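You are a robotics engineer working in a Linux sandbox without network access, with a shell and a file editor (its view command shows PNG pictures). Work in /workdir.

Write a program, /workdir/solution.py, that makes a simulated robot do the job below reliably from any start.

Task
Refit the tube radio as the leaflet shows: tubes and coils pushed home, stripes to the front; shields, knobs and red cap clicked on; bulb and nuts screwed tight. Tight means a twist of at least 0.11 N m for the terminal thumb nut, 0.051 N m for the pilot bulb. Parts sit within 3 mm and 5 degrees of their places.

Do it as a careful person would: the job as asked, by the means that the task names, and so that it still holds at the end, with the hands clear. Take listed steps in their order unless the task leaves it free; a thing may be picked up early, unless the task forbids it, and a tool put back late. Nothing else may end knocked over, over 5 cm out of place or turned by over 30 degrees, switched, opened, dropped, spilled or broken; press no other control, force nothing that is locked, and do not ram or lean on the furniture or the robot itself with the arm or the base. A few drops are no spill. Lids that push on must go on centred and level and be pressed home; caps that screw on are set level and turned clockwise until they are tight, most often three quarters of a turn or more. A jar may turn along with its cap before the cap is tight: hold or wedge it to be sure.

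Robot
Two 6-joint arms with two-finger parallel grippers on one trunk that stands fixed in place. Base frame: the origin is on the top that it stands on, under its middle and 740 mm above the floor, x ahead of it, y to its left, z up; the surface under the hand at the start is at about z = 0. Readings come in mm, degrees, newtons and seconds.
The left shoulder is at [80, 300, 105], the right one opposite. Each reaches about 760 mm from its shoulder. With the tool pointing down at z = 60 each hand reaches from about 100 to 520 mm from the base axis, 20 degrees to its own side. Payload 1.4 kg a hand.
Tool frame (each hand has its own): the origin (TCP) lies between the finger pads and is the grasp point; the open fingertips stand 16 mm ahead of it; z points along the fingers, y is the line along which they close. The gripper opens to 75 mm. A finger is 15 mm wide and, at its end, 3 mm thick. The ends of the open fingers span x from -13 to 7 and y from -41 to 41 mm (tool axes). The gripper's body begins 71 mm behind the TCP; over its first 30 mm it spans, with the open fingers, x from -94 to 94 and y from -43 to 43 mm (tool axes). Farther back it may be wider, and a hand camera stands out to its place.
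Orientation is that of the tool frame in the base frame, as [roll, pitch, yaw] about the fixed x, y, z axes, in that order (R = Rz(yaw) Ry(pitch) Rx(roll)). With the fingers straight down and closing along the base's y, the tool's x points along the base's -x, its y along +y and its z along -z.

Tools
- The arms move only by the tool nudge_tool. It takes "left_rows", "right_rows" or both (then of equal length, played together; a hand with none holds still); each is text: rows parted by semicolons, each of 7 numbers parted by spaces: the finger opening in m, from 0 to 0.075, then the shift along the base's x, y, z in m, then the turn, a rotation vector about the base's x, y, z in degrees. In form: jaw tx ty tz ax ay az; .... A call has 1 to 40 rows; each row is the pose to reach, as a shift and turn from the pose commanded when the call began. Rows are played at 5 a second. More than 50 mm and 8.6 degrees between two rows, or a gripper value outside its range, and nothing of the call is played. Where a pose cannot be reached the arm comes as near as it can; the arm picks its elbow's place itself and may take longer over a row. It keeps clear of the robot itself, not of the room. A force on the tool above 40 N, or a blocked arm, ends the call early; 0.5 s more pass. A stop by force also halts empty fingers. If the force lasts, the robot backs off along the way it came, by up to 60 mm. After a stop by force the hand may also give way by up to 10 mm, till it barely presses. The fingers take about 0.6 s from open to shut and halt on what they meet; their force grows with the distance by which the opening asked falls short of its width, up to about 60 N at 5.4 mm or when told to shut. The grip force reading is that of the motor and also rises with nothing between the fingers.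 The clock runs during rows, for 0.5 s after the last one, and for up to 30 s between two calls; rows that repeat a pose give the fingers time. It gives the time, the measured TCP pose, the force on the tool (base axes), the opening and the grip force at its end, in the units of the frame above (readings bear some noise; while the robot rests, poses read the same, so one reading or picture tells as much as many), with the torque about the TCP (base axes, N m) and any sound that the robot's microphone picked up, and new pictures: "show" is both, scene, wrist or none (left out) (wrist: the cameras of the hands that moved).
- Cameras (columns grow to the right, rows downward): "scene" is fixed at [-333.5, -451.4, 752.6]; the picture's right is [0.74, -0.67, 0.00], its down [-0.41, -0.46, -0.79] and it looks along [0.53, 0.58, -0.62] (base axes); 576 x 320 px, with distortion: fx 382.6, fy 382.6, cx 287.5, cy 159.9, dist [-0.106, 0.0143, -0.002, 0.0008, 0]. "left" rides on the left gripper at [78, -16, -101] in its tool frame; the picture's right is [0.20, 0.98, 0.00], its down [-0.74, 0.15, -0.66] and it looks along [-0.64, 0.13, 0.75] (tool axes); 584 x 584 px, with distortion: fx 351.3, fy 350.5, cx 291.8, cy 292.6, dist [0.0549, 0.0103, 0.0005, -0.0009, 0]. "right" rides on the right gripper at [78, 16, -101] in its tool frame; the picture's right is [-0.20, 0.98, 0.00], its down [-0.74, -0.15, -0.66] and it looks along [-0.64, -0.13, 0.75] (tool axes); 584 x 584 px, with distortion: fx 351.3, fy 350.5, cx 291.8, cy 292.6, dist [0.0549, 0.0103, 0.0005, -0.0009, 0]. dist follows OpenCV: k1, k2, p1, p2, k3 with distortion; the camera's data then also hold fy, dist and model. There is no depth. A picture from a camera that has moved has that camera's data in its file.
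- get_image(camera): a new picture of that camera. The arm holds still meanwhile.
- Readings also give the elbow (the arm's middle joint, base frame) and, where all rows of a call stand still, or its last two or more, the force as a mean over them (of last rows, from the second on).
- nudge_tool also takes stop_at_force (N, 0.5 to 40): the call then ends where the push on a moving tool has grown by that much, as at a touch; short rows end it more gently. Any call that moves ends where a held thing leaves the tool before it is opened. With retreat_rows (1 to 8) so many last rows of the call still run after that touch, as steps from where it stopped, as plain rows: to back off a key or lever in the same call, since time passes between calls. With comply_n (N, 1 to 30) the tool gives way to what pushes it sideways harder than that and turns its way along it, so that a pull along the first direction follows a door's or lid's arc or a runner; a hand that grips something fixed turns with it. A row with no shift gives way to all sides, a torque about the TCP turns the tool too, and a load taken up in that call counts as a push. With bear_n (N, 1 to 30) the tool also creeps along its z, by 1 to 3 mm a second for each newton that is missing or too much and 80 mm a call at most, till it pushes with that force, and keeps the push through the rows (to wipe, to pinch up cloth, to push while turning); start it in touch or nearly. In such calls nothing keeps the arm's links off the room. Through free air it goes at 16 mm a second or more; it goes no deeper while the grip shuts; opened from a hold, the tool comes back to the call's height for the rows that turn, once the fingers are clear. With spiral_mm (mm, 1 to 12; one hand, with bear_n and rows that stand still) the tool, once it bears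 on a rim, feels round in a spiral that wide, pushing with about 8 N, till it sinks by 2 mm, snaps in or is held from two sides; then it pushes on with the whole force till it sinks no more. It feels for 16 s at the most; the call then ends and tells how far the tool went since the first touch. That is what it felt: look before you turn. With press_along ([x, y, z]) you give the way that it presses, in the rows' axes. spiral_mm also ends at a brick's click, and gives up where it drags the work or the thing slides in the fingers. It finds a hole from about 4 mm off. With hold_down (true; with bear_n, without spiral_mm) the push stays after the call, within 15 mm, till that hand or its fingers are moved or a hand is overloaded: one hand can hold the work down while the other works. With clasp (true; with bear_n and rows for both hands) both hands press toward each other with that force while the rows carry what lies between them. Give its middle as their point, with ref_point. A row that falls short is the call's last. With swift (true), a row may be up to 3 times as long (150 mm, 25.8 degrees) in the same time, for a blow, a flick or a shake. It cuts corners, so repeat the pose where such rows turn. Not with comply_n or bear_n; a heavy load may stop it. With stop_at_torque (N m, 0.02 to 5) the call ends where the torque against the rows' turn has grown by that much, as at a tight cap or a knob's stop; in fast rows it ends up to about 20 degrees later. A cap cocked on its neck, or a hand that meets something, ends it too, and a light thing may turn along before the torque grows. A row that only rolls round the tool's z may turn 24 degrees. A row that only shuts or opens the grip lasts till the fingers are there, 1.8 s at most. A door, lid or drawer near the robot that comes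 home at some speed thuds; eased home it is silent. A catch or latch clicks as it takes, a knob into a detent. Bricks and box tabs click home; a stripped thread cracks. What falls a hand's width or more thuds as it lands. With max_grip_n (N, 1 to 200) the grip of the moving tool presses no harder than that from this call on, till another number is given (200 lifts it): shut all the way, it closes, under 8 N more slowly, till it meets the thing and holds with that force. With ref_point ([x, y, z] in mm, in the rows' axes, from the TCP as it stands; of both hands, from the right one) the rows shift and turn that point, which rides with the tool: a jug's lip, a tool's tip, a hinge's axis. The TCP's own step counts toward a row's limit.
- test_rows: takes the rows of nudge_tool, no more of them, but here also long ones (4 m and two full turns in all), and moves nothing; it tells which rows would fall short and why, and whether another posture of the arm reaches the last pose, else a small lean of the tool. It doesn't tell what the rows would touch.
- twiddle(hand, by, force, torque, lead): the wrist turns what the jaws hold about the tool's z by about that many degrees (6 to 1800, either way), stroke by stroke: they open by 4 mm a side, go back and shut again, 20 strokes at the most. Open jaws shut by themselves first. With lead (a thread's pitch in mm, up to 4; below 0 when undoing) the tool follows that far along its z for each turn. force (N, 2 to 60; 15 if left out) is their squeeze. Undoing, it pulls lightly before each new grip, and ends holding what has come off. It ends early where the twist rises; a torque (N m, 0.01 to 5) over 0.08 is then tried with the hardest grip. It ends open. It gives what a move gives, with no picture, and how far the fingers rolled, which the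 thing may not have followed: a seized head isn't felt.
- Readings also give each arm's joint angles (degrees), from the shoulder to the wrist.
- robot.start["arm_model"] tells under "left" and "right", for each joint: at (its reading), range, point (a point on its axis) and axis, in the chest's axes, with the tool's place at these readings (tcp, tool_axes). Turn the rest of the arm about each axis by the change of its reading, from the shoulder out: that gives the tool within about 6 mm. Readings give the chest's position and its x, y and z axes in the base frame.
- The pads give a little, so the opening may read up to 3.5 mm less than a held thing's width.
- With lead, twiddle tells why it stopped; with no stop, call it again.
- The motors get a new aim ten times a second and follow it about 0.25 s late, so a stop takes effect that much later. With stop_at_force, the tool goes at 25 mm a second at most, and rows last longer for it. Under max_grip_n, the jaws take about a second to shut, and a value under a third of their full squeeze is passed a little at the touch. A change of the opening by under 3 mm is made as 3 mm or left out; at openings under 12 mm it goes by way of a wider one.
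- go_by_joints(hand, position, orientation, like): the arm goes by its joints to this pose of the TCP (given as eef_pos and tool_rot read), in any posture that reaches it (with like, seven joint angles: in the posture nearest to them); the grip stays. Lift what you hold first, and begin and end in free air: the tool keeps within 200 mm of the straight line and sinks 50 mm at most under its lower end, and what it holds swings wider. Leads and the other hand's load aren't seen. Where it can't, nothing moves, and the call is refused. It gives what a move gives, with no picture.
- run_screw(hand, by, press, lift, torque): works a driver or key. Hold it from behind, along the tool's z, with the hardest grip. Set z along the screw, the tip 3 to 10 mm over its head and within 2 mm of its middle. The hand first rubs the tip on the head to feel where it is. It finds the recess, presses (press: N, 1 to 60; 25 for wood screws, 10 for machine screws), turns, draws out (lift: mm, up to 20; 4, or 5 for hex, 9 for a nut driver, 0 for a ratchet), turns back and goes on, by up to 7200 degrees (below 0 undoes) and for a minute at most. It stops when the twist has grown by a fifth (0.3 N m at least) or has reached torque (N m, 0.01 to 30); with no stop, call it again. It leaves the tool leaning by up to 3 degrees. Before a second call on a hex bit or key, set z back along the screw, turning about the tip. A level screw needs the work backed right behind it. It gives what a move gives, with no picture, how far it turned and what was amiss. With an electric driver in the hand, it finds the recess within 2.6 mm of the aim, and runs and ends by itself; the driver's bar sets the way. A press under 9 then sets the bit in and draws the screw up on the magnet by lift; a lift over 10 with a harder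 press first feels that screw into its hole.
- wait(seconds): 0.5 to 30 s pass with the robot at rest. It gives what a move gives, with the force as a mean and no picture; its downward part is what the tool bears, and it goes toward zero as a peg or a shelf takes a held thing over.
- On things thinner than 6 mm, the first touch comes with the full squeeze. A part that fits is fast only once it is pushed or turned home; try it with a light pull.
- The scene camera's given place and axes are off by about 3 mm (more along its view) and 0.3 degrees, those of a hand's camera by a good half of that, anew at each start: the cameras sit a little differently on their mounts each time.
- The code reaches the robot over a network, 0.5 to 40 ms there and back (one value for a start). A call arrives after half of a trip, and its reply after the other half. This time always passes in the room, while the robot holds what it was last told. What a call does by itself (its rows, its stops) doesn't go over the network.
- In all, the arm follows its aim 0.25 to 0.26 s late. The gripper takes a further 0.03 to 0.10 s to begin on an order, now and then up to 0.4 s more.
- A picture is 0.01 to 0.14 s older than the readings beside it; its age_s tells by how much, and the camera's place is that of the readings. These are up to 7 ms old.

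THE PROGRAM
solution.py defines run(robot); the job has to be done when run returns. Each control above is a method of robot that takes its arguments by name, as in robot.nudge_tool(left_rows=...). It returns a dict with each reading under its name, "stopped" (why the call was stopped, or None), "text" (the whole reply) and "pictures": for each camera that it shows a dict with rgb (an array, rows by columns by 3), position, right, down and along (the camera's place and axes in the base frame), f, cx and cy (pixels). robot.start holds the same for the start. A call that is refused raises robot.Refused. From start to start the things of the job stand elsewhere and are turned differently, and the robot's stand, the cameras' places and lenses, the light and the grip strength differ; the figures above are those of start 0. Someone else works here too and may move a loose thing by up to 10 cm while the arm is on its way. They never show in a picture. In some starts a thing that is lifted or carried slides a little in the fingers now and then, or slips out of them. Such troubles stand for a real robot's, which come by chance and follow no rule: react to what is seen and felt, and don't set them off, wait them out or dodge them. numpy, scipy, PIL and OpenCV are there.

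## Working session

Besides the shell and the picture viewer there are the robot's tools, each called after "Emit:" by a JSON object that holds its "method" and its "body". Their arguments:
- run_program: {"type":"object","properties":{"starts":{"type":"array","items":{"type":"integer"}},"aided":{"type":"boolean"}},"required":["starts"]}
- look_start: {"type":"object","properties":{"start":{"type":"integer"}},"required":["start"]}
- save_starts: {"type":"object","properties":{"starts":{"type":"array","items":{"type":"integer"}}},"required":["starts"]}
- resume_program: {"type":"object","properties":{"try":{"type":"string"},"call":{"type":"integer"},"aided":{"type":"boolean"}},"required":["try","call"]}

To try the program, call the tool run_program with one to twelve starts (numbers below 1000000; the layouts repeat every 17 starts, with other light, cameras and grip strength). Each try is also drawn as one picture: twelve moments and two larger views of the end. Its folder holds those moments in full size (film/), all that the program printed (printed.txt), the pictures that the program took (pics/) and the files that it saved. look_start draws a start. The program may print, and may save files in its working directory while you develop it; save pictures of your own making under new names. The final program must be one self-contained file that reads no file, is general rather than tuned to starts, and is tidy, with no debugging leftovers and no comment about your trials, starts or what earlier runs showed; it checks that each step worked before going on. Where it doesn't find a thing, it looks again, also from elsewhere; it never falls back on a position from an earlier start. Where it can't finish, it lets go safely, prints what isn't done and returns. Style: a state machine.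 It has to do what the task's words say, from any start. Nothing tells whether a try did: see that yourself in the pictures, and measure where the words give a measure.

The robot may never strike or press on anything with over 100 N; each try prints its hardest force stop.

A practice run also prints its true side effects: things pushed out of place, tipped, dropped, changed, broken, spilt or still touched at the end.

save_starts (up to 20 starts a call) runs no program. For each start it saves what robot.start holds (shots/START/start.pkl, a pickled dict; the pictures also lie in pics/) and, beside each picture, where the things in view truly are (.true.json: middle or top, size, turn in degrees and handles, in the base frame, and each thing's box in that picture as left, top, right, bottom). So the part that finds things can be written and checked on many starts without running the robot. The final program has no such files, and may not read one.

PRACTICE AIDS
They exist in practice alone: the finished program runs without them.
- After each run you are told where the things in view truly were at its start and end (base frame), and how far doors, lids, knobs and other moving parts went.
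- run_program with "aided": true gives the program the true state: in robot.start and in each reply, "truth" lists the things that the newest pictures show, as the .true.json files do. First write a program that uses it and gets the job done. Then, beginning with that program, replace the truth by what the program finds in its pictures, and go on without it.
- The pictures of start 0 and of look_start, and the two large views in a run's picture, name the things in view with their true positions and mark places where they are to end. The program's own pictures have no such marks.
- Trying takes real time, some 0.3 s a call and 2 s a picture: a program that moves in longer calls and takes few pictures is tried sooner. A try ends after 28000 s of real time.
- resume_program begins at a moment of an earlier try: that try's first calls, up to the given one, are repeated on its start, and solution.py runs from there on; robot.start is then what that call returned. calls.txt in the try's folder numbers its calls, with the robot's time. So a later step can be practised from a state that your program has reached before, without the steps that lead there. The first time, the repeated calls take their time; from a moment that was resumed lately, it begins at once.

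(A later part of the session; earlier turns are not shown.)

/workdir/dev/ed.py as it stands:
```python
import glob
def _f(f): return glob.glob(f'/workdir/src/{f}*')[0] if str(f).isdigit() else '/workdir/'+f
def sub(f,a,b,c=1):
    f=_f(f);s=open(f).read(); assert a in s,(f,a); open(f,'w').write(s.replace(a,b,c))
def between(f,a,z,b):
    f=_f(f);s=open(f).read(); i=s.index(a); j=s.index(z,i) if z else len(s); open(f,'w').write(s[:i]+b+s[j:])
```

```bash
cd /workdir; ls; ls runs | tail -15; ls dev | head -100; wc -l src/*; awk 'length>120' dev/sol.py; cat dev/build.py
```

```text
dev
pics
runs
shots
solution.py
src
start0
049_start207
049_start208
050_start205
051_start209
051_start210
051_start211
051_start212
051_start213
051_start214
051_start215
051_start216
051_start217
051_start218
051_start219
051_start220
CAL.pkl
LAY.pkl
O.pkl
R.pkl
S1.pkl
S2.pkl
U8.pkl
aid.py
an1.py
an2.py
ba.py
ba2.py
build.py
c1.py
c2.py
c3.py
c4.py
cal.py
cal2.py
cap1.py
dat.py
dbg.py
e1.py
e48.py
e49.py
e50.py
e51.py
e52.py
e53.py
ed.py
ei.py
ex1.py
ex10.py
ex11.py
ex12.py
ex13.py
ex14.py
ex15.py
ex16.py
ex2.py
ex3.py
ex4.py
ex5.py
ex6.py
ex7.py
ex8.py
ex9.py
exlib.py
f165.py
fake.py
final_037.py
final_041.py
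final_043.py
final_046.py
final_051.py
final_pre026.py
fl.py
fl2.py
fv.py
g1.py
g10.py
g11.py
g12.py
g2.py
g3.py
g4.py
g5.py
g6.py
g7.py
g8.py
g9.py
h1.py
hook.py
hook2.py
hook3.py
hv.py
ins.py
ins2.py
insp
kin.py
kin0.py
kk.py
lay.py
lim.py
lim7.py
ly.py
ly2.py
m1.py
m2.py
m3.py
m4.py
m5.py
m6.py
m7.py
mech.py
mk_held.py
mk_insp.py
ml.py
mont.py
mv.py
    19 src/00_head.py
    87 src/10_geometry.py
   182 src/20_kinematics.py
    43 src/25_contours.py
   202 src/30_things.py
   108 src/35_room.py
   158 src/40_vision.py
    77 src/42_plate.py
   259 src/44_finding.py
   258 src/60_arm.py
   255 src/65_bench.py
   278 src/70_planning.py
   319 src/80_handling.py
   237 src/90_job.py
  2482 total
import glob,sys
src='\n\n'.join(open(f).read() for f in sorted(glob.glob('/workdir/src/*.py')))
open('/workdir/dev/sol.py','w').write(src)
if len(sys.argv)>1:
    extra=[] if sys.argv[1]=='final' else sys.argv[1:]
    open('/workdir/solution.py','w').write(src+''.join('\n\n'+open('/workdir/dev/'+e+'.py').read() for e in extra))
```

```bash
cd /workdir; cat dev/e53.py; diff -r dev/src_051 src
```

```text
from ed import *
sub(60,'''        """About how much nearer to itself the robot would let the hand come."""''','''        """About how much nearer the hand may come to the robot, and the wrist to the first joint's axis."""''')
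sub(60,'''        return np.minimum(clearance(spheres, keep_out(self.hand)), upper.min(-1))''','''        wrist = np.sum((origins[4] - origins[0]) * frames[0][..., 0], -1) - 45
        return np.min([clearance(spheres, keep_out(self.hand)), upper.min(-1), wrist], 0)''')
sub(65,'''        self.measure_table(25)
        self.holders''','''        if not self.views:
            raise Trouble('no camera gets over the table')
        self.measure_table(25)
        self.holders''')
sub(80,'''        self.arm.play([self.arm.aim_for(shifted(tool, offset), drag - force * UP, foot)
                       for offset, drag in zip(offsets, drags)])''','''        aims = [self.arm.aim_for(shifted(tool, offset), drag - force * UP, foot)
                for offset, drag in zip(offsets, drags)]
        self.arm.play(line(self.arm.aim, aims[0], 100) + aims[1:])''')
diff -r dev/src_051/60_arm.py src/60_arm.py
67c67
<         """About how much nearer to itself the robot would let the hand come."""
---
>         """About how much nearer the hand may come to the robot, and the wrist to the first joint's axis."""
74c74,75
<         return np.minimum(clearance(spheres, keep_out(self.hand)), upper.min(-1))
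---
>         wrist = np.sum((origins[4] - origins[0]) * frames[0][..., 0], -1) - 45
>         return np.min([clearance(spheres, keep_out(self.hand)), upper.min(-1), wrist], 0)
diff -r dev/src_051/65_bench.py src/65_bench.py
149a150,151
>         if not self.views:
>             raise Trouble('no camera gets over the table')
diff -r dev/src_051/80_handling.py src/80_handling.py
210,211c210,212
<         self.arm.play([self.arm.aim_for(shifted(tool, offset), drag - force * UP, foot)
<                        for offset, drag in zip(offsets, drags)])
---
>         aims = [self.arm.aim_for(shifted(tool, offset), drag - force * UP, foot)
>                 for offset, drag in zip(offsets, drags)]
>         self.arm.play(line(self.arm.aim, aims[0], 100) + aims[1:])
```

```bash
cd /workdir; cat src/00_head.py src/60_arm.py src/80_handling.py
```

```text
"""Refit the tube radio in the order of its leaflet.

Lengths are in mm, angles in degrees, forces in N; a pose is a 4 x 4 matrix. Each arm is first
calibrated on the print of the chassis. A state machine (class Job) then takes the parts one by
one: find, plan, pick, carry, fit and check, setting a part down for a new grip where needed.
"""
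import itertools
import re
from collections import Counter, defaultdict
from contextlib import suppress
from dataclasses import dataclass
from enum import Enum
from functools import lru_cache

import cv2
import numpy as np
from scipy import ndimage
from scipy.sparse.csgraph import dijkstra
from scipy.spatial.transform import Rotation
# -------------------------------------------------------------------------------------- arms

class Trouble(Exception):
    """A step did not work out."""


class NoWay(Trouble):
    """An arm has no free way to its goal, and has not moved."""


def eased(count):
    """Shares of a move, row by row, for a move of so many rows at full speed."""
    speeds = np.r_[0.35, 0.7, np.ones(max(0, int(np.ceil(count - 2.3)))), 0.75, 0.4, 0.1, 0]
    speeds = speeds if count > 1 else np.array([0.6, 0.4])
    return np.cumsum(speeds) / speeds.sum()


def line(start, end, speed):
    """The rows of a straight move at about so many mm a second."""
    twist = twist_between(start, end)
    count = int(max(length(twist[:3]) * 5 / speed, length(twist[3:]) / 4)) + 2
    return [twisted(start, twist * np.sin(angle) ** 2) for angle in np.linspace(0, np.pi / 2, count + 1)[1:]]


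class Arm:
    """Moves one hand in true coordinates and keeps track of the pose that was commanded."""
    BACKLASH = 0.11
    RAISED = np.array([-20.0, -4, -8, 0])  # shoulder, elbow, wrist and lean, clear of the table
    DETOURS = np.pad([(-7, 0), (0, -10), (-15, 0), (-5, -20), (-28, 3), (-12, -32)], ((0, 0), (1, 3)))

    def __init__(self, robot, hand):
        self.robot, self.hand = robot, hand
        self.side = np.sign(SHOULDER[hand][1])
        self.swing, self.heard = 0.0, ''
        self.note(robot.start)
        self.aim, self.aim_weight, self.jaw = self.read_pose, 10, min(self.width, 75.0)
        camera = camera_pose(robot.start['pictures'][hand])
        self.model = Calibration(hand, inverse(self.read_pose) @ camera)
        self.trim, self.gains = np.zeros(3), np.ones(3)
        self.load, self.parked = np.zeros((0, 4)), self.raised(self.joints)

    def note(self, reply):
        def reading(name):
            return np.array(reply[f'{self.hand}_{name}'])
        self.reply = reply
        self.heard += reply.get('heard') or ''
        axes = Rotation.from_euler('xyz', reading('tool_rot'), degrees=True).as_matrix()
        self.read_pose = pose(reading('eef_pos'), axes)
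        self.force, self.torque = reading('ft_force'), reading('ft_torque')
        self.width = float(reading('width'))
        self.joints = backward(self.hand, self.read_pose)
        self.joints[0] += np.clip(self.swing - self.joints[0], -self.BACKLASH, self.BACKLASH)
        self.swing = self.joints[0]

    @property
    def tool(self):
        return self.model.tool(self.joints)

    # What the arm would touch.

    def spheres(self, joints, hand):
        tool, links = self.model.links(joints)
        limbs = [moved_spheres(links[i], spheres) for i, spheres in LINK_SPHERES.items()]
        return np.concatenate([moved_spheres(tool, hand), *limbs], -2)

    def leeway(self, joints, hand):
        """About how much nearer the hand may come to the robot, and the wrist to the first joint's axis."""
        tool, origins, frames = chain(self.hand, joints)
        spheres = moved_spheres(tool, hand)
        local = (spheres[..., :3] - origins[1][..., None, :]) @ frames[1]
        share = np.clip(local[..., 2:] / LINKS[1, 2], 0, 1)
        upper = length(local - share * LINKS[1] - (1 - share) * (17, 0, 0))
        upper -= hand[:, 3] + np.where(hand[:, 0] > 60, 32, 45)
        wrist = np.sum((origins[4] - origins[0]) * frames[0][..., 0], -1) - 45
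        return np.min([clearance(spheres, keep_out(self.hand)), upper.min(-1), wrist], 0)

    def room(self, joints, blocks, jaw, load=np.zeros((0, 4))):
        """Clearance from the blocks, leeway toward the robot, and height over the table."""
        hand = hand_spheres(self.hand, round(jaw))
        spheres = self.spheres(joints, np.r_[hand, load])
        height = (spheres[..., 2] - spheres[..., 3]).min(-1)
        return np.stack([clearance(spheres, blocks), self.leeway(joints, hand), height], -1)

    def blocks(self):
        """The room that the arm takes when it is parked."""
        limbs = self.spheres(self.parked, self.load)
        return [Block(self.model.tool(self.parked), (-100, -62, -215), (102, 62, 16)),
                *(column(pose(sphere[:3]), sphere[3], -sphere[3], sphere[3]) for sphere in limbs)]

    def raised(self, joints):
        return np.r_[joints[0], self.RAISED, joints[5]]

    def route(self, goal, blocks):
        """A short way through the air to the goal, as joint waypoints."""
        if joint_room(goal) < -1:
            raise NoWay('the pose is out of reach')
        ends = np.array([self.joints, goal])
        jaw = self.width if len(self.load) else max(self.jaw, self.width)
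        rooms = self.room(ends, blocks, jaw, self.load) - (2, 6, 2)
        tips = forward(self.hand, ends)[:, :3, 3]

        def free(joints):
            away = length(forward(self.hand, joints)[:, None, :3, 3] - tips)
            wanted = np.min(rooms + away[..., None] * (0.1, 0.1, 0.2), 1)
            return np.all(self.room(joints, blocks, jaw, self.load) >= np.minimum(wanted, (16, 12, 52)), -1)

        @lru_cache(None)
        def passable(a, b):
            count = 3 + int(np.max(np.abs(nodes[a] - nodes[b]) / [2, 2, 2, 3, 3, 6]))
            return free(np.linspace(nodes[a], nodes[b], count)).all()

        scatter = np.random.default_rng(0).normal((0, -12, -5, 0, 0, 0), (10, 14, 16, 20, 12, 15), (120, 6))
        nodes = np.r_[ends, [self.raised(end) for end in ends],
                      (np.r_[self.DETOURS, scatter][:, None] + ends).reshape(-1, 6)]
        nodes[2:] = np.clip(nodes[2:], JOINT_LOW + 2, JOINT_HIGH - 2)
        nodes = nodes[free(nodes)][:60]
        costs = np.max(np.abs(nodes[:, None] - nodes) * [1, 1.5, 1.5, 1, 1, 0.6], -1)
        costs += length(nodes[:, None] - nodes) / 4 + 10
        refusals = 0
        while refusals < 6:
            before = dijkstra(costs, indices=0, return_predecessors=True)[1]
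            if before[1] < 0:
                break
            way = [1]
            while way[0]:
                way.insert(0, before[way[0]])
            blocked = next((leg for leg in zip(way, way[1:]) if not passable(*leg)), None)
            if blocked is None:
                leg = self.refused_leg(nodes[way])
                if leg is None:
                    return nodes[way[1:]]
                blocked, refusals = (way[leg], way[leg + 1]), refusals + 1
            costs[blocked] = np.inf
        raise NoWay('there is no free way for the arm')

    def refused_leg(self, waypoints):
        """The first leg of a way on which the robot says that it would fall short."""
        count = 40 // (len(waypoints) - 1)
        path = np.concatenate([np.linspace(a, b, count + 1)[1:] for a, b in zip(waypoints, waypoints[1:])])
        short = self.falls_short(forward(self.hand, path)) & (np.abs(path - self.joints).max(1) > 3)
        return np.argmax(short) // count if short.any() else None

    def falls_short(self, aims, jaw=None):
        """Which of these commanded poses the robot says it would not reach."""
        text = self.robot.test_rows(**self.rows(aims, jaw))['text']
        rows = ''.join(re.findall(r'fall short: row ([\d, ]+)', text))
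        return np.isin(np.arange(len(aims)) + 1, [int(row) for row in re.findall(r'\d+', rows)])

    def would_refuse(self, aims, jaw):
        """The same for commanded poses that the arm would come to through the air."""
        first = backward(self.hand, aims[0])
        way = [self.joints, self.raised(self.joints), self.raised(first), first]
        path = np.concatenate([np.linspace(a, b, 10)[1:] for a, b in zip(way, way[1:])])
        return self.falls_short([*forward(self.hand, path), *aims], jaw)[len(path):]

    # Moves.

    def rows(self, aims, jaw=None):
        rows = twist_between(self.aim, np.array(aims)) / [1000, 1000, 1000, 1, 1, 1]
        for before, turn in zip(rows[:, 3:], rows[1:, 3:]):
            turn -= 360 * unit(turn) * (length(turn - before) > 180)
        text = ';'.join(' '.join(f'{v:.5f}' for v in ((jaw or self.jaw) / 1000, *row)) for row in rows)
        return {self.hand + '_rows': text}

    def send(self, aims, **options):
        """Play commanded poses as far as they are in reach; gives the reason if the robot stopped."""
        for first in range(0, len(aims), 40):
            batch = aims[first:first + 40]
            reached = len(np.trim_zeros(~self.falls_short(batch), 'b'))
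            played = batch[:reached] or [self.aim]
            self.note(self.robot.nudge_tool(**self.rows(played), **options))
            self.aim = played[-1]
            if self.reply['stopped'] or 'out of reach' in self.reply['text']:
                self.aim, self.aim_weight = self.read_pose, 0
                return self.reply['stopped'] or ''
            if reached < len(batch):
                break
        return ''

    def play(self, aims, **options):
        reason = self.send(aims, **options)
        if reason:
            raise Trouble(reason)

    def hang_free(self):
        """A stop leaves the commanded pose in doubt; readings in free air tell it again."""
        self.aim_weight += 1
        self.aim = twisted(self.aim, twist_between(self.aim, self.read_pose) / self.aim_weight)

    def travel(self, goal, blocks):
        """Go through free air to these joint angles."""
        limits = (40, 8.4) if len(self.load) else (50, 13)
        aims, here = [], backward(self.hand, self.aim)
        for end in self.route(goal, blocks):
            path = np.linspace(here, end, 40)
            poses = forward(self.hand, path)
            steps = length(twist_between(poses[:-1], poses[1:]).reshape(-1, 2, 3))
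            rows = np.r_[0, np.cumsum(np.max(steps / limits, -1) + 1e-9)]
            shares = np.interp(eased(rows[-1]), rows / rows[-1], np.linspace(0, 1, 40))
            aims += list(forward(self.hand, here + np.outer(shares, end - here)))
            here = end
        self.trim = np.zeros(3)
        self.play(aims, swift=not len(self.load))
        self.hang_free()
        if length((self.aim - aims[-1])[:3, 3]) > 25:
            raise Trouble('the arm fell short of its goal')

    def aim_for(self, tool, force=(0, 0, 0), point=None):
        """The command under which the soft arm stands at this pose and exerts this force."""
        joints = self.model.joints(shifted(tool, self.trim))
        if not np.isfinite(joints).all():
            raise Trouble('the pose is out of reach')
        point = tool[:3, 3] if point is None else point
        return forward(self.hand, joints + joint_torques(self.hand, joints, force, point) / STIFFNESS)

    def lifted(self, height):
        """The tool's pose this much higher; leaning a little, or lower, where the joints need it."""
        across = ring(1, 0, self.joints[0] + 90)
        tools = np.array([twisted(self.tool, np.r_[share * height * UP, lean * across])
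                          for share in (1, 0.8, 0.6, 0.3, 0) for lean in (0, 3, -3, 6, -6, 10, -10)])
        return tools[np.argmax(joint_room(self.model.joints(shifted(tools, self.trim))) > 0)]

    def glide(self, tool, speed=60, force=(0, 0, 0), point=None):
        self.play(line(self.aim, self.aim_for(tool, force, point), speed))

    def settle(self, tool, point=(0, 0, 0), within=0.7, tries=6):
        """Come down on a pose the same way till the lag of a point on the hand is trimmed out."""
        run_up = ring(3, 13, self.joints[0] + 90)
        for attempt in range(tries):
            above, aim = self.aim_for(shifted(tool, run_up)), self.aim_for(tool)
            way = line(self.aim, above, 90) + [above] + line(above, aim, 30)
            self.play(line(self.aim, aim, 30) if self.falls_short(way[:40]).any() else way)
            miss = placed(tool, point) - placed(self.tool, point)
            if length(miss * [1, 1, 0.3]) < within or length(miss) > 25:
                break
            self.trim = np.clip(self.trim + miss / (1 + attempt / 3), (-10, -10, -5), (10, 10, 16))
        return miss

    def set_jaw(self, opening, **options):
        self.jaw = float(np.clip(opening, 0, 75))
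        self.send([self.aim] * 2, **options)

    # Looking.

    def look(self):
        self.send([self.aim], show='wrist')
        return View(self.reply['pictures'][self.hand], self.model, self.joints, self.width, self.gains)

    def outlooks(self, target, distances, ray=(0, -0.28, 1)):
        """Joint angles that put the target on a ray of the camera, and the camera's places."""
        pitch, lean, roll = np.mgrid[-66:11:11, -48:49:12, -108:109:18].reshape(3, -1)
        swing = rot(2, heading(target - SHOULDER[self.hand]))
        axes = swing @ rot(1, pitch) @ rot(0, lean) @ rot(2, roll) @ FINGERS_DOWN
        seen = placed(self.model.mount(), np.outer(distances, unit(np.array(ray, float))))
        tools = np.concatenate([pose(target - axes @ point, axes) for point in seen])
        joints = self.model.joints(tools)
        good = joint_room(joints) > 1
        return joints[good], (tools[good] @ self.model.mount())[:, :3, 3]
# ---------------------------------------------------------------------------------- handling

class Grip:
    """One part in one hand, from the approach to the release."""

    def __init__(self, bench, part, move):
        self.bench, self.part, self.kind = bench, part, part.kind
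        self.move, self.arm = move, move.arm
        self.origin = self.target = part.frame
        self.anchor = self.hold = move.hold  # anchor: as it was taken, or last slipped or touched
        self.depth_doubt = 3.0               # how far it may be off along the camera's sight
        self.missed = False                  # whether the hand did not find it
        self.setbacks = 0
        self.by_ends = abs(move.hold[2, 1]) > 0.9
        self.span = self.kind.length if self.by_ends else 2 * self.kind.radius
        self.arm.heard = ''

    @property
    def frame(self):
        """Where the held part is."""
        return self.arm.tool @ inverse(self.hold)

    @property
    def height(self):
        return self.frame[2, 3] - self.target[2, 3]

    @property
    def holding(self):
        return self.arm.jaw == 0 and self.arm.width > 0.8 * self.kind.radius

    @property
    def clicked(self):
        return 'snap' in self.arm.heard or 'click' in self.arm.heard

    def over(self, height):
        """The tool's pose with the part this high over its target."""
        return shifted(self.target, height * UP) @ self.hold

    def hover(self, rise=0.0):
        return hovering(self.over(0), self.kind.extent(self.target)[1] + rise)

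    # Picking up.

    def refit(self, spread, reaches, stripe):
        """Correct the place of the part at rest by a picture from this hand; gives its sureness."""
        part, view = self.part, self.arm.look()
        blocks = self.bench.blocks(None, part)
        match = match_part(self.kind, part.frame, [view], spread, reaches, blocks)
        part.frame = match.frame
        if stripe and self.kind.stripe and not part.step:
            self.bench.views.append(view)
            frame, shows = find_stripe(self.kind, part.frame, self.bench.views, blocks)
            if shows or not part.stripe_seen:
                part.frame, part.stripe_seen = frame, shows
        self.origin = self.target = part.frame
        return max(sureness(self.kind, part.frame, [view], blocks), 0.38 * match.share)

    def approach(self):
        """Hover over the part; False if it lies otherwise than planned."""
        arm, planned = self.arm, self.target
        arm.jaw = self.move.opening
        self.bench.go(arm, arm.model.joints(self.hover()))
        sure = self.refit(on_table(2.5, 2 * self.part.lying, 0.6), (12, 8, 4, 2), not self.by_ends)
        if sure < (0.1 if self.part.step else 0.17):
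            self.missed = True
            raise Trouble(f'the {self.kind.name} does not show under the hand')
        change = twist_between(planned, self.target)
        return length(change[:3]) < 6 and length(change[3:]) < 10

    def take(self):
        arm = self.arm
        arm.trim = np.maximum(self.hover()[2, 3] - arm.tool[2, 3], 0) * UP
        arm.settle(self.hover(-10), tries=1)
        if length(arm.settle(self.over(0))) > 3:
            raise Trouble(f'the fingers do not get round the {self.kind.name}')
        self.refit(on_table(1.5, 2 * self.part.lying, 0.5), (6, 3, 2), self.move.to_socket)
        self.close()

    def close(self):
        """Shut the fingers, which draws the part to their middle and squares it."""
        arm = self.arm
        pinch = pose(self.hold[2, 3] * UP)
        held = inverse(arm.tool) @ self.target @ pinch
        arm.set_jaw(0, max_grip_n=200)
        self.part.handled = True
        if not 0.6 * self.span < arm.width < self.span + 3:
            arm.set_jaw(self.move.opening)
            self.missed = True
            raise Trouble(f'the fingers missed the {self.kind.name}')
        square = np.cross(held[:3, 2], unit(held[:3, 2] * ((0, 1, 0) if self.by_ends else (1, 0, 1))))
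        square = unit(square) * np.degrees(np.arcsin(length(square)))
        self.anchor = self.hold = pinch @ inverse(twisted(held, np.r_[0, -held[1, 3], 0, square]))
        if self.part.lying:
            self.origin = self.target = self.frame
        arm.heard = ''

    def lift(self):
        self.arm.load = moved_spheres(inverse(self.hold), self.kind.spheres())
        self.arm.glide(self.over(15), 30)
        self.arm.glide(self.hover())
        self.measure(self.arm.look())

    def rake(self):
        """Shove the part toward the move's goal with the shut fingertips."""
        arm, way = self.arm, (self.move.goal - self.origin)[:3, 3]
        arm.set_jaw(0)
        self.bench.go(arm, arm.model.joints(self.hover()))
        self.refit(on_table(1, 1), (5, 3, 2), False)
        arm.settle(self.over(6), tries=3)
        arm.glide(self.over(0), 20)
        self.part.handled = True
        self.part.frame = self.origin = self.target = shifted(self.target, way)
        arm.glide(self.over(0), 15)
        self.rise()

    def sight_axes(self, point):
        """The tool's axes, turned about its y till z runs from the camera to a point of the part."""
        x, _, z = placed(inverse(self.hold), point) - self.arm.model.mount()[:3, 3]
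        return self.arm.tool[:3, :3] @ rot(1, np.degrees(np.arctan2(x, z)))

    def play_in_fingers(self, slide, swing):
        """The spread of a part that may slide and swing between the pads."""
        axes = self.sight_axes(self.kind.middle)
        shifts, turns = axes * (slide, 0.5, min(slide, self.depth_doubt)), axes * (0.6, swing, 0.6)
        lever = placed(self.frame, self.kind.middle) - self.arm.tool[:3, 3]
        return np.block([[shifts, np.radians(np.cross(turns.T, lever).T)], [np.zeros((3, 3)), turns]])

    def measure(self, view):
        """Find how the part sits in the fingers."""
        kind, tool = self.kind, self.arm.tool
        if not self.holding:
            raise Trouble(f'the {kind.name} has slipped out of the fingers')
        blocks = self.bench.blocks(None, self.part)
        frame = tool @ inverse(self.anchor)
        match = match_part(kind, frame, [view], self.play_in_fingers(0.7, 1.5), (6, 4, 2), blocks)
        wide = self.play_in_fingers(4, 8)
        slipped = max((match_part(kind, frame, [view], wide, (10, 6, 3, 2), blocks, wide[:, ::2] @ slip)
                       for slip in itertools.product((-1.2, 0, 1.2), repeat=3)), key=lambda other: other.found)
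        if slipped.found > 1.25 * match.found + 3 and slipped.share > match.share + 0.185:
            match, self.anchor = slipped, inverse(slipped.frame) @ tool
        frame = match.frame
        if kind.stripe and self.move.to_socket:
            turned_frame, shows = find_stripe(kind, frame, [view], blocks)
            if shows:
                self.anchor = inverse(turned_frame) @ frame @ self.anchor
                self.origin[:] = self.origin @ inverse(frame) @ turned_frame
                frame, self.part.stripe_seen = turned_frame, True
        self.hold, self.part.frame = inverse(frame) @ tool, frame
        self.arm.load = moved_spheres(inverse(self.hold), kind.spheres())
        return match

    # Carrying and setting down.

    def carry(self, target, rise=0.0):
        arm, kind = self.arm, self.kind
        cost = access_costs(arm, (target @ self.hold)[None], kind.extent(target)[1] + rise, self.span + 12,
                            self.bench.blocks(arm, self.part), 3)
        if target is not self.origin and not np.isfinite(cost[0]):
            raise Trouble(f'the {kind.name} sits awkwardly in the fingers')
        self.target = target
        self.bench.go(arm, arm.model.joints(self.hover(rise)), self.part)

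    def line_up(self, height, within=0.45):
        return self.arm.settle(self.over(height), placed(inverse(self.hold), -self.kind.pins * UP), within)

    def set_down(self):
        self.measure(self.arm.look())
        over_holder = gaps_at(self.target[:3, 3], self.bench.holders) < 3
        self.line_up(5 + self.kind.pins * over_holder, 0.8)
        self.arm.glide(self.over(-3), 15)

    def rise(self, rise=0.0):
        """Go straight up if the hand is down at its target."""
        tool, hover = self.arm.tool, self.hover(rise)
        if length((tool - hover)[:2, 3]) < 50 and tool[2, 3] < hover[2, 3] - 3:
            self.arm.glide(self.arm.lifted((hover - tool)[2, 3]))
            self.arm.hang_free()

    def release(self):
        arm = self.arm
        if self.holding:
            with suppress(Trouble):
                arm.glide(arm.tool)
            self.part.frame = self.target
        arm.set_jaw(self.move.opening if self.target is self.origin else self.span + 12)
        arm.load = arm.load[:0]
        self.rise()

    def abandon(self):
        """Lower what is still in the hand till it rests on something, and let go."""
        if self.holding:
            lowest = self.kind.extent(self.frame)[0]
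            self.arm.send(line(self.arm.aim, shifted(self.arm.aim, -lowest * UP), 40), stop_at_force=12)
            self.target = self.frame
            self.release()

    # Fitting.

    def sight(self, home):
        """Measure the part and the plate in one picture."""
        view = self.arm.look()
        self.measure(view)
        self.target = self.bench.as_seen(view, home)

    def feel(self, reach, force):
        """Stir the part's foot on its socket in a widening spiral."""
        offsets = ring(np.linspace(0, reach, 9 * reach + 10), 0, 40 * np.arange(9 * reach + 10))
        drags = 0.12 * offsets + 0.25 * force * offsets / np.maximum(length(offsets), 1.5)[:, None]
        tool, foot = self.over(self.height - 3), placed(self.frame, -self.kind.pins * UP)
        aims = [self.arm.aim_for(shifted(tool, offset), drag - force * UP, foot)
                for offset, drag in zip(offsets, drags)]
        self.arm.play(line(self.arm.aim, aims[0], 100) + aims[1:])

    def push(self, force):
        self.arm.glide(self.over(self.height), 20, -force * UP, self.frame[:3, 3])

    def ease(self):
        """Take the load off, so that the arm reads true."""
        for force in (3, 1):
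            self.push(force)

    def started(self, give=0.0):
        """Whether the part has sunk into its socket by more than the arm's give."""
        gap, aside = self.kind.gap, length((self.frame - self.target)[:2, 3])
        return self.clicked or self.height < gap - max(2.8, 0.28 * gap) - give and aside < 3.5 + give

    def touched(self, missed):
        """Correct the hold by the height at which the part stands on its socket. If it has missed
        the hole, it was most likely misjudged along the camera's sight."""
        ray = self.sight_axes((0, 0, 0))[:, 2]
        way = UP + 8 * missed * ray * ray[2]
        if length((self.frame - self.target)[:2, 3]) < 6:
            shift = way * np.clip(self.kind.gap - self.height, -5, 5) / (way[2] + 0.2)
            self.anchor = self.hold = inverse(shifted(self.frame, shift)) @ self.arm.tool
            self.depth_doubt = 0.4

    def insert(self, home):
        """Get the part started in its socket; a touch beside the hole shows how high the rim is."""
        kind, arm, gap = self.kind, self.arm, self.kind.gap
        self.sight(home)
        if kind.stripe and not self.part.stripe_seen:
            raise Trouble(f'the stripe of the {kind.name} does not show')
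        if self.height > kind.clear - kind.seat > gap:
            self.line_up(kind.clear - kind.seat + 5, 1)
        arm.heard, give = '', 0.05 + 1.2 * flex(arm.hand, self.over(gap), home[:3, 3])
        attempts = [(1, 0, 0), (0, 0, 0), (0, 2, 1), (0, 3, 3), (0, 2, 5), (-1, 0, 0), (0, 4, 2), (0, 3, 6), (0, 6, 4)]
        for aside, reach, weight in attempts[kind is not BULB:]:
            counts = not (aside and kind is BULB)
            arm.glide(self.over(gap + 12))
            self.sight(shifted(home, (aside * (7 if kind is BULB else 4), 0, 0)))
            if length(self.line_up(gap + 3, 1.25 if aside else 0.45)) > 10:
                break
            arm.glide(self.over(gap - 4), 20)
            if reach:
                self.feel(reach, weight)
            for force in (5,) if aside else (5, 8, 11, 14):
                self.push(force)
                if counts and self.started(0.5 + give * force):
                    return
            self.ease()
            if counts and self.started(abs(aside)):
                return
            if self.height > gap + 8:
                break
            self.touched(not aside)
        raise Trouble(f'the {kind.name} does not go into its place')

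    def press(self):
        """Push harder and harder till the part clicks; whether it did."""
        for force in range(8, 37, 4):
            self.push(force)
            if self.clicked:
                break
        self.ease()
        return self.clicked

    def furthest_turn(self, way):
        """How far the hand can turn about the part from where it is."""
        arm, turns = self.arm, way * np.arange(8, 241, 8)
        joints = arm.model.joints(self.target @ pose(axes=rot(2, turns)) @ self.hold)
        joints = joints[np.logical_and.accumulate(joint_room(joints) > 3)]
        if not len(joints):
            return 0
        free = arm.room(joints, self.bench.blocks(arm, self.part), self.kind.opening)[:, 0] > 3
        free &= ~arm.falls_short(forward(arm.hand, joints), self.kind.opening)
        return way * 8 * np.logical_and.accumulate(free).sum()

    def screw(self):
        """Turn the part clockwise, stroke by stroke; whether it got tight."""
        kind, arm, level, stops = self.kind, self.arm, self.height, 0
        height, depth = kind.grips[0]
        self.hold = pose((height + depth) * UP, rot(2, heading(-self.hold[:3, 0])) @ FINGERS_DOWN)
        least, most = self.furthest_turn(-1), self.furthest_turn(1)

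        def turn():
            middle = (least + most) / 2
            return middle + wrapped(heading((self.frame @ inverse(self.target))[:3, 0]) - middle)

        def tools(turns):
            return shifted(self.target, level * UP) @ pose(axes=rot(2, turns)) @ self.hold

        def stroke_to(end, step, force):
            turns = np.linspace(turn(), end, int(abs(end - turn()) / step) + 2)[1:]
            return [arm.aim_for(tool, -force * UP) for tool in tools(turns)]

        for _ in range(6 + 4000 // max(most - least, 60)):
            arm.set_jaw(kind.opening)
            arm.play(stroke_to(most, 18, 0), swift=True)
            arm.settle(tools(most), within=0.9, tries=3)
            seen = match_part(kind, shifted(self.target, level * UP), [arm.look()], on_table(0.3, 0, 2), (8, 4, 2))
            level = np.clip(seen.frame[2, 3] - self.target[2, 3], -0.5, kind.gap)
            arm.set_jaw(0, max_grip_n=round(4000 * kind.twist / kind.radius))
            if not self.holding:
                raise Trouble(f'the {kind.name} is no longer between the fingers')
            reason = arm.send(stroke_to(least, 4 if stops else 7, 3), stop_at_torque=1.5 * kind.twist)
            stops = stops + 1 if 'torque' in reason and most - turn() < 35 else 0
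            if stops == 2:
                return True
        return False
```

```bash
cd /workdir; cat src/90_job.py; cd dev; python build.py hook kk hook3; cat hook.py kk.py hook3.py | head -150
```

```text
# ------------------------------------------------------------------------- the state machine

State = Enum('State', 'SURVEY CHOOSE SEARCH INSPECT PLAN RAKE PICK SET_DOWN INSERT FASTEN CHECK RECOVER FINISH DONE')


class Job:
    """Each state is a method that gives the next state; a Trouble leads to RECOVER."""
    MOST_TROUBLES, MOST_MOVES = 10, 24  # for one step

    def __init__(self, robot):
        self.bench = Bench(robot)
        self.failures = Trouble, robot.Refused, ValueError, IndexError  # the last two: a fit without data
        self.done, self.troubles, self.moves = [], Counter(), Counter()
        self.shunned, self.lost_at = defaultdict(list), []
        self.step = self.part = self.grip = None

    @property
    def kind(self):
        return self.step[0]

    @property
    def home(self):
        return self.bench.chassis @ pose((*self.step[1], self.kind.seat))

    @property
    def doubtful(self):
        return self.part.sureness < 0.42 and self.troubles[self.step] > 1 and not self.part.step

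    def run(self):
        state = State.SURVEY
        while state is not State.DONE:
            try:
                state = getattr(self, state.name.lower())()
            except self.failures as trouble:
                print(f'{state.name}: {trouble}.')
                self.troubles[self.step] += 1
                state = State.RECOVER if self.troubles[self.step] <= self.MOST_TROUBLES else State.FINISH

    def survey(self):
        bench = self.bench
        if bench.chassis is None:
            bench.find_radio()
        for arm in sorted(bench.arms, key=lambda arm: -arm.side * bench.chassis[1, 3]):
            bench.calibrate(arm)
            bench.anchor()
        bench.measure_table(25)
        bench.fixtures[-1] = find_leaflet(bench.views, bench.chassis) or bench.fixtures[-1]
        bench.explore()
        bench.seek(list(bench.missing()), [bench.chassis[:3, 3]], 16)
        return State.CHOOSE

    def choose(self):
        """The next step of the leaflet; where the order is free, awkward parts come last."""
        def candidates(step):
            wanted = sum(other[0] is step[0] for other in STEPS if other not in self.done)
            return [part for part in self.bench.parts if part.step is step] or self.bench.loose(step[0])[:wanted]

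        groups = [[step for step in group if step not in self.done] for group in LEAFLET]
        if not any(groups):
            return State.FINISH
        self.step = min(next(filter(None, groups)),
                        key=lambda step: (self.troubles[step] // 2, any(part.lying for part in candidates(step))))
        parts = candidates(self.step)
        if not parts:
            return State.SEARCH
        self.part = parts[self.troubles[self.step] // 2 % len(parts)]
        return State.PLAN if self.part.step else State.INSPECT

    def lose(self, place):
        """Strike the part off the list and look round its last place."""
        print(f'The {self.kind.name} is not where it was.')
        self.bench.parts = [part for part in self.bench.parts if part is not self.part]
        self.lost_at.append(place * (1, 1, 0))
        if self.part.handled:
            self.bench.strays.add(self.kind)
        self.bench.views = []
        for side in (-1, 1):
            self.bench.look_at(self.lost_at[-1] + 20 * UP, np.array([0, 0.3 * side, 1]), (280, 330))
        self.bench.take_stock(place, 170)
        return State.SEARCH

    def dismiss(self):
        """Take the part for a trick of the eye from now on."""
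        self.bench.phantoms.append(self.part)
        return self.lose(self.part.middle)

    def search(self):
        bench, places = self.bench, self.lost_at or [self.bench.chassis[:3, 3]]
        if not bench.seek([self.kind], places, 12):
            bench.views, bench.phantoms = [], []
            bench.explore()
            if not bench.seek([self.kind], places, 20):
                self.troubles[self.step] += 4
                raise Trouble(f'the {self.kind.name} is not to be found')
        return State.CHOOSE

    def inspect(self):
        """A part that close looks deny twice is passed over; if no other turns up, it is tried."""
        self.moves[self.step] += 1
        if self.moves[self.step] > self.MOST_MOVES:
            return State.FINISH
        losses = sum(length((place - self.part.middle)[:2]) < 15 for place in self.lost_at)
        part = self.bench.inspect(self.part, trusted=losses == 2)
        if part is None:
            return self.dismiss() if losses else self.lose(self.part.middle)
        expected, self.part = self.part, part
        if length(part.middle - expected.middle) > 15 or abs(part.frame[:3, 2] @ expected.frame[:3, 2]) < 0.85:
            return State.INSPECT
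        if self.kind.stripe:
            self.bench.seek_stripe(part)
        return State.PLAN

    def plan(self):
        self.moves[self.step] += 1
        if self.moves[self.step] > self.MOST_MOVES:
            return State.FINISH
        regrip = REGRIP + max(0, self.moves[self.step] - 6)
        move = Planner(self.bench, self.part, self.home, self.shunned[self.kind], regrip).next_move()
        if move is None and self.doubtful:
            return self.dismiss()
        if move is None:
            raise Trouble(f'no hand gets at the {self.kind.name}')
        self.grip = Grip(self.bench, self.part, move)
        return State.PICK if move.opening else State.RAKE

    def rake(self):
        print(f'Shoving the {self.kind.name} into the open.')
        self.grip.rake()
        self.grip = None
        return State.INSPECT

    def pick(self):
        grip, part = self.grip, self.part
        if not grip.approach():
            return State.PLAN
        grip.take()
        if not part.step:
            grip.lift()
            return State.INSERT if grip.move.to_socket else State.SET_DOWN
        grip.target = shifted(grip.target, (self.home - grip.target)[2, 3] * UP)
        if part.fastenings and not part.fast and grip.height > 0.6 * self.kind.gap:
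            grip.insert(self.home)
        return State.FASTEN

    def set_down(self):
        self.grip.carry(self.grip.move.goal)
        self.grip.set_down()
        self.grip.release()
        self.grip = None
        return State.INSPECT

    def insert(self):
        grip, move = self.grip, self.grip.move
        grip.carry(move.goal, self.kind.rise)
        grip.insert(move.goal)
        self.part.step = self.step
        if self.kind.pins or grip.clicked or fastening_costs(grip.arm, self.kind, move.goal, move.hold) <= REGRIP:
            return State.FASTEN
        grip.ease()
        grip.release()
        return State.CHECK

    def fasten(self):
        if self.kind.twist:
            self.grip.ease()
        self.part.fast |= self.grip.screw() if self.kind.twist else self.grip.press()
        self.part.fastenings += 1
        self.grip.release()
        return State.CHECK

    def check(self):
        """A part is done when it is fast and the pictures do not show it standing out, or when,
        after the hardest push, they show it all the way down."""
        bench, part, heights = self.bench, self.part, []
        bench.views, self.grip = [self.grip.arm.look()], None
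        for side in (0, -1, 1):
            view = bench.look_at(part.middle, np.array([-1, side, 1.2]), part=part) if side else bench.views[0]
            heights += [height for height in [view and bench.gauge(part, self.home, view)] if height is not None]
            if heights and (part.fast and min(heights) < 2.5 or not part.fastenings):
                break
        pushes = 0 if self.kind.twist else min(part.fastenings, 3)
        pressed_home = pushes and heights and np.median(heights) < 0.4 + 0.6 * pushes
        if pressed_home or part.fast and (len(heights) < 2 or min(heights) < 2.5):
            part.frame = self.home
            self.done.append(self.step)
            self.lost_at, bench.phantoms = [], []
            return State.CHOOSE
        if not heights:
            return self.lose(part.middle)
        part.frame = shifted(self.home, np.median(heights) * UP)
        return State.PLAN

    def let_go(self):
        """Put a carried part back, open the hand and take it clear."""
        grip = self.grip
        if grip.holding and len(grip.arm.load) and not self.part.step:
            grip.rise(self.kind.rise * grip.move.to_socket)
            grip.carry(grip.origin)
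            grip.set_down()
        grip.release()

    def recover(self):
        grip = self.grip
        if grip is None:
            return State.CHOOSE if self.step else State.SURVEY
        grip.setbacks += 1
        dropped, place = len(grip.arm.load) and (grip.setbacks > 2 or not grip.holding), grip.frame[:3, 3]
        if not dropped:
            self.shunned[self.kind].append(grip.over(0))
        if grip.clicked and grip.move.to_socket and not (dropped or self.kind.twist):
            self.part.step, self.part.fast = self.step, True
        if grip.setbacks > 2:
            grip.abandon()
        self.let_go()
        if self.part.step:
            return State.CHECK
        self.grip = None
        if grip.missed and self.doubtful:
            return self.dismiss()
        return self.lose(place) if dropped else State.CHOOSE

    def finish(self):
        if self.grip:
            with suppress(*self.failures):
                self.let_go()
            with suppress(*self.failures):
                self.grip.abandon()
        for arm in self.bench.arms:
            with suppress(*self.failures):
                self.bench.park(arm)
        left = [step[0].name for step in STEPS if step not in self.done]
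        print('Not done: ' + ', '.join(left) + '.' if left else 'The radio is refitted.')
        return State.DONE


def run(robot):
    Job(robot).run()
import pickle, time, os
np.set_printoptions(precision=1, suppress=True, linewidth=170)
cv2.setNumThreads(0)
F = open('log.txt', 'w'); TR = {}; TAG = ['']; NV = [0]
def pr(*a): print(*a, file=F, flush=True)
_look = Arm.look
def look(a):
    v = _look(a); r = a.reply; p = dict(r['pictures'][a.hand]); v.truth = r.get('truth') or []
    for t in v.truth: TR[t['name'], tuple(t['centre'])] = t
    p['png'] = cv2.imencode('.png', p.pop('rgb'))[1]
    PICS = open(f'views{NV[0]//30:02d}.pkl', 'ab')
    pickle.dump(dict(tag=TAG[0], hand=a.hand, joints=a.joints.copy(), width=a.width, pic=p, truth=v.truth, mount=a.model.given_mount, values=a.model.values, gains=a.gains, clock=r['clock']), PICS); PICS.close()
    v.number = NV[0]; NV[0] += 1
    return v
Arm.look = look
K = {k.name: k for k, _ in STEPS}; K['terminal thumb nut'] = NUT; K['red bulb cap'] = CAP
WW = [np.eye(4)]; JOB = [None]; T0 = time.time()
def f1(x): return re.sub(r' +', ' ', np.array2string(np.asarray(x, float), precision=1, suppress_small=True, separator=' ')).replace('[ ', '[').replace(' ]', ']')
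def after(cls, name):
    def deco(g):
        f = getattr(cls, name)
        def w(s, *a, **k):
            pre = (s.hold.copy(), s.target.copy(), s.anchor.copy()) if hasattr(s, 'hold') else None; r = f(s, *a, **k); g(s, r, pre, *a, **k); return r
        setattr(cls, name, w)
    return deco
def clock(): return round(max(a.reply['clock'] for a in JOB[0].bench.arms))
LASTV = [None]
@after(Arm, 'look')
def _(a, v, pre): LASTV[0] = v
def truth_of(kind, frame):
    t = [t for t in LASTV[0].truth if K.get(t['name']) is kind]
    if not t: return ''
    m = placed(frame, kind.middle); t = min(t, key=lambda t: length(placed(WW[0], t['centre'])-m))
    return f"T{f1(placed(WW[0], t['centre'])-m)} y{t['yaw']:.0f}/{wrapped(heading(frame[:3,0])-90):.0f} t{t['tilt']}/{angle_between(frame[:3,2],UP):.0f}"
HELD = open('held.pkl', 'wb')
def keep(k, F): pickle.dump((LASTV[0].number, k.name, F), HELD); HELD.flush()
@after(Grip, 'measure')
def _(g, m, pre, v):
    pr('  meas', v.number, f1(twist_between(inverse(pre[0]), inverse(g.hold))), f'{m.share:.2f}/{m.found:.0f}', truth_of(g.kind, g.frame), 'SLIP'*bool(length((inverse(pre[2])-inverse(g.anchor))[:3, 3]) > .01)); keep(g.kind, g.frame)
@after(Grip, 'refit')
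def _(g, s, pre, *a): pr('  refit', LASTV[0].number, f1(twist_between(pre[1], g.target)), f'{s:.2f}', g.part.stripe_seen, truth_of(g.kind, g.target)); keep(g.kind, g.target)
@after(Grip, 'line_up')
def _(g, r, pre, *a): pr('  line', f1(r), 'trim', f1(g.arm.trim), clock())
@after(Grip, 'sight')
def _(g, r, pre, home): pr('  plate', f1(twist_between(home, g.target)))
@after(Grip, 'push')
def _(g, r, pre, f): pr('   push', f, f1(twist_between(g.target, g.frame)[:5]), f1(g.arm.force), g.arm.heard)
@after(Grip, 'feel')
def _(g, r, pre, reach, w): pr('  feel', reach, w, f1(twist_between(g.target, g.frame)[:3]))
@after(Grip, 'close')
def _(g, r, pre, *a): pr('  close', f1(twist_between(inverse(pre[0]), inverse(g.hold))), g.arm.width, 'trim', f1(g.arm.trim))
@after(Arm, 'send')
def _(a, r, pre, aims, **k):
    if 'stop_at_torque' in k: g = JOB[0].grip; pr('   stroke', LASTV[0].number, len(aims), f'h {g.height:.1f} w {a.width}', a.torque.tolist(), r[:18], truth_of(g.kind, g.target))
    elif r: pr('  STOP', a.hand, r[:200], f1(a.joints), f1(a.force))
    if not r and a.aim is not aims[-1]: pr('  SHORT', a.hand, f1(twist_between(a.aim, aims[-1])), f1(a.joints))
    if a.reply.get('heard'): pr('  heard', a.reply['heard'])
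@after(Arm, 'refused_leg')
def _(a, r, pre, w):
    if r is not None: pr('  refused', a.hand, f1(w[r]), f1(w[r+1]))
@after(Bench, 'gauge')
def _(b, r, pre, p, home, v): pr('  gauge', v.number, r and round(r, 1), truth_of(p.kind, home)); keep(p.kind, shifted(home, (r or 0)*UP))
@after(Bench, 'look_at')
def _(b, v, pre, t, *a, **k): pr('   look', f1(t), v and (v.number, v.model.hand, f1(v.eye-t)))
@after(Bench, 'inspect')
def _(b, p, pre, old, **k):
    pr('  insp', LASTV[0].number, f'{old.sureness:.2f}', p and (round(float(p.sureness), 2), f1(p.middle-old.middle), truth_of(p.kind, p.frame))); keep(old.kind, (p or old).frame)
@after(Bench, 'seek_stripe')
def _(b, r, pre, p): pr('  stripe', LASTV[0].number, p.stripe_seen, truth_of(p.kind, p.frame))
@after(Bench, 'place_radio')
def _(b, r, pre, c_):
    T = pickle.load(open('/workdir/dev/LAY.pkl', 'rb'))[int(os.getcwd().split('start')[1]) % 17]
    c = [t['centre'] for t in T if t['name'] == 'radio chassis'][0]; WW[0] = b.chassis@inverse(pose((c[0]+2, c[1], 50))); WW.append(T); pr('world', f1(twist_between(pose(), WW[0])), f1(b.table.ravel()))
OLD = [[]]
@after(Bench, 'take_stock')
def _(b, r, pre, *a):
    def err(p): return min([length(placed(WW[0], t['centre'])-p.middle) for t in WW[1] if K.get(t['name']) is p.kind])
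    def name(p): return ''.join(w[:3] for w in p.kind.name.split())+f'{p.sureness*100:.0f}'+(f'!{f1(p.middle.round())}' if err(p) > 9 else '')+'^'*bool(p.frame[2, 2] < -.7)
    pr('  stock', *['+'+name(p) for p in b.parts if p not in OLD[0]], *['-'+name(p) for p in OLD[0] if p not in b.parts], 'missing', [k.name for k in b.missing()]); OLD[0] = list(b.parts)
class Pk(pickle.Pickler):
    def persistent_id(s, o):
        if isinstance(o, tuple) and len(o) == 2 and isinstance(o[0], Kind): return f'STEPS[{STEPS.index(o)}]'
        if isinstance(o, Kind): return f'K[{o.name!r}]'
        if o is JOB[0].bench.arms[0].robot: return "ROBOT"
        if o is JOB[0].failures: return "(Trouble,)"
        if isinstance(o, View): return 'None'
        if isinstance(o, type) and globals().get(o.__name__) is o: return o.__name__
NS = [0]; LIMIT = [9000, 14]
def wrap_state(name):
    f = getattr(Job, name)
    def w(j):
        JOB[0] = j; TAG[0] = name; t = time.process_time()
        if name in ('choose', 'plan'):
            NS[0] += 1; os.makedirs('st', exist_ok=True)
            for a in j.bench.arms: a.reply = {k: v for k, v in a.reply.items() if k != 'pictures'}
            with open(f'st/{NS[0]}.pkl', 'wb') as o: Pk(o).dump((j, WW))
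        pr(f' {name.upper()}', f's{NS[0]}'*(name in ('choose', 'plan')), max(a.reply['clock'] for a in j.bench.arms), f'real {time.time()-T0:.0f} cpu {t:.0f}')
        if time.time()-T0 > LIMIT[0] or sum(j.troubles.values()) > LIMIT[1]: pr('ABORT'); return State.DONE
        try: r = f(j)
        except Exception as e: pr('TROUBLE', name, j.step and j.kind.name, repr(e)[:200]); raise
        if name == 'plan' and j.grip: h = j.grip.hold; pr('MOVE', j.kind.name, clock(), f'cost {COST[0]:.1f}', j.grip.arm.hand, 'pitch', round(np.degrees(np.arctan2(-h[2, 0], -h[2, 2]))), f1(j.part.middle), '->', f1(j.grip.move.goal[:3, 3]), j.grip.move.to_socket, f'wider {j.grip.move.opening-j.kind.opening:.0f} cpu {time.process_time()-t:.1f}')
        if name == 'check' and r is State.CHOOSE: pr('DONE', len(j.done), j.kind.name, clock(), j.part.fast, truth_of(j.kind, j.home))
        if name == 'survey': b = j.bench; pickle.dump((b.chassis, {a.hand: (a.model.values, a.model.covariance) for a in b.arms}, []), open('cal.pkl', 'wb')); pr('clutter', [(f1(c.frame[:2, 3]), f1(c.half[:2])) for c in b.clutter], 'leaflet', f1(b.fixtures[-1].half), 'holders', [f1(h.half[:2]) for h in b.holders])
        return r
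    setattr(Job, name, w)
for s_ in State:
    if s_.name != 'DONE': wrap_state(s_.name.lower())
COST = [0]
@after(Planner, 'next_move')
def _(p, r, pre): COST[0] = r and r.cost
@after(Planner, 'objection')
def _(p, r, pre, e):
    if r: a, t, o = p.hand_at(e); pr('   objection', r, *map(int, e), f1(a.room(a.model.joints(t), [], o)[1]))
@after(Grip, 'touched')
def _(g, r, pre, m): pr('  touched', f1((g.frame-g.arm.tool@inverse(pre[0]))[:3, 3]))
def load_job(path, robot):
    class U(pickle.Unpickler):
        def persistent_load(s, i): return robot if i == 'ROBOT' else eval(i)
    j, w = U(open(path, 'rb')).load(); WW[:] = w; j.bench.views = []; JOB[0] = j
    j.bench.__dict__.setdefault('strays', set()); j.bench.__dict__.setdefault('phantoms', [])
    return j
```

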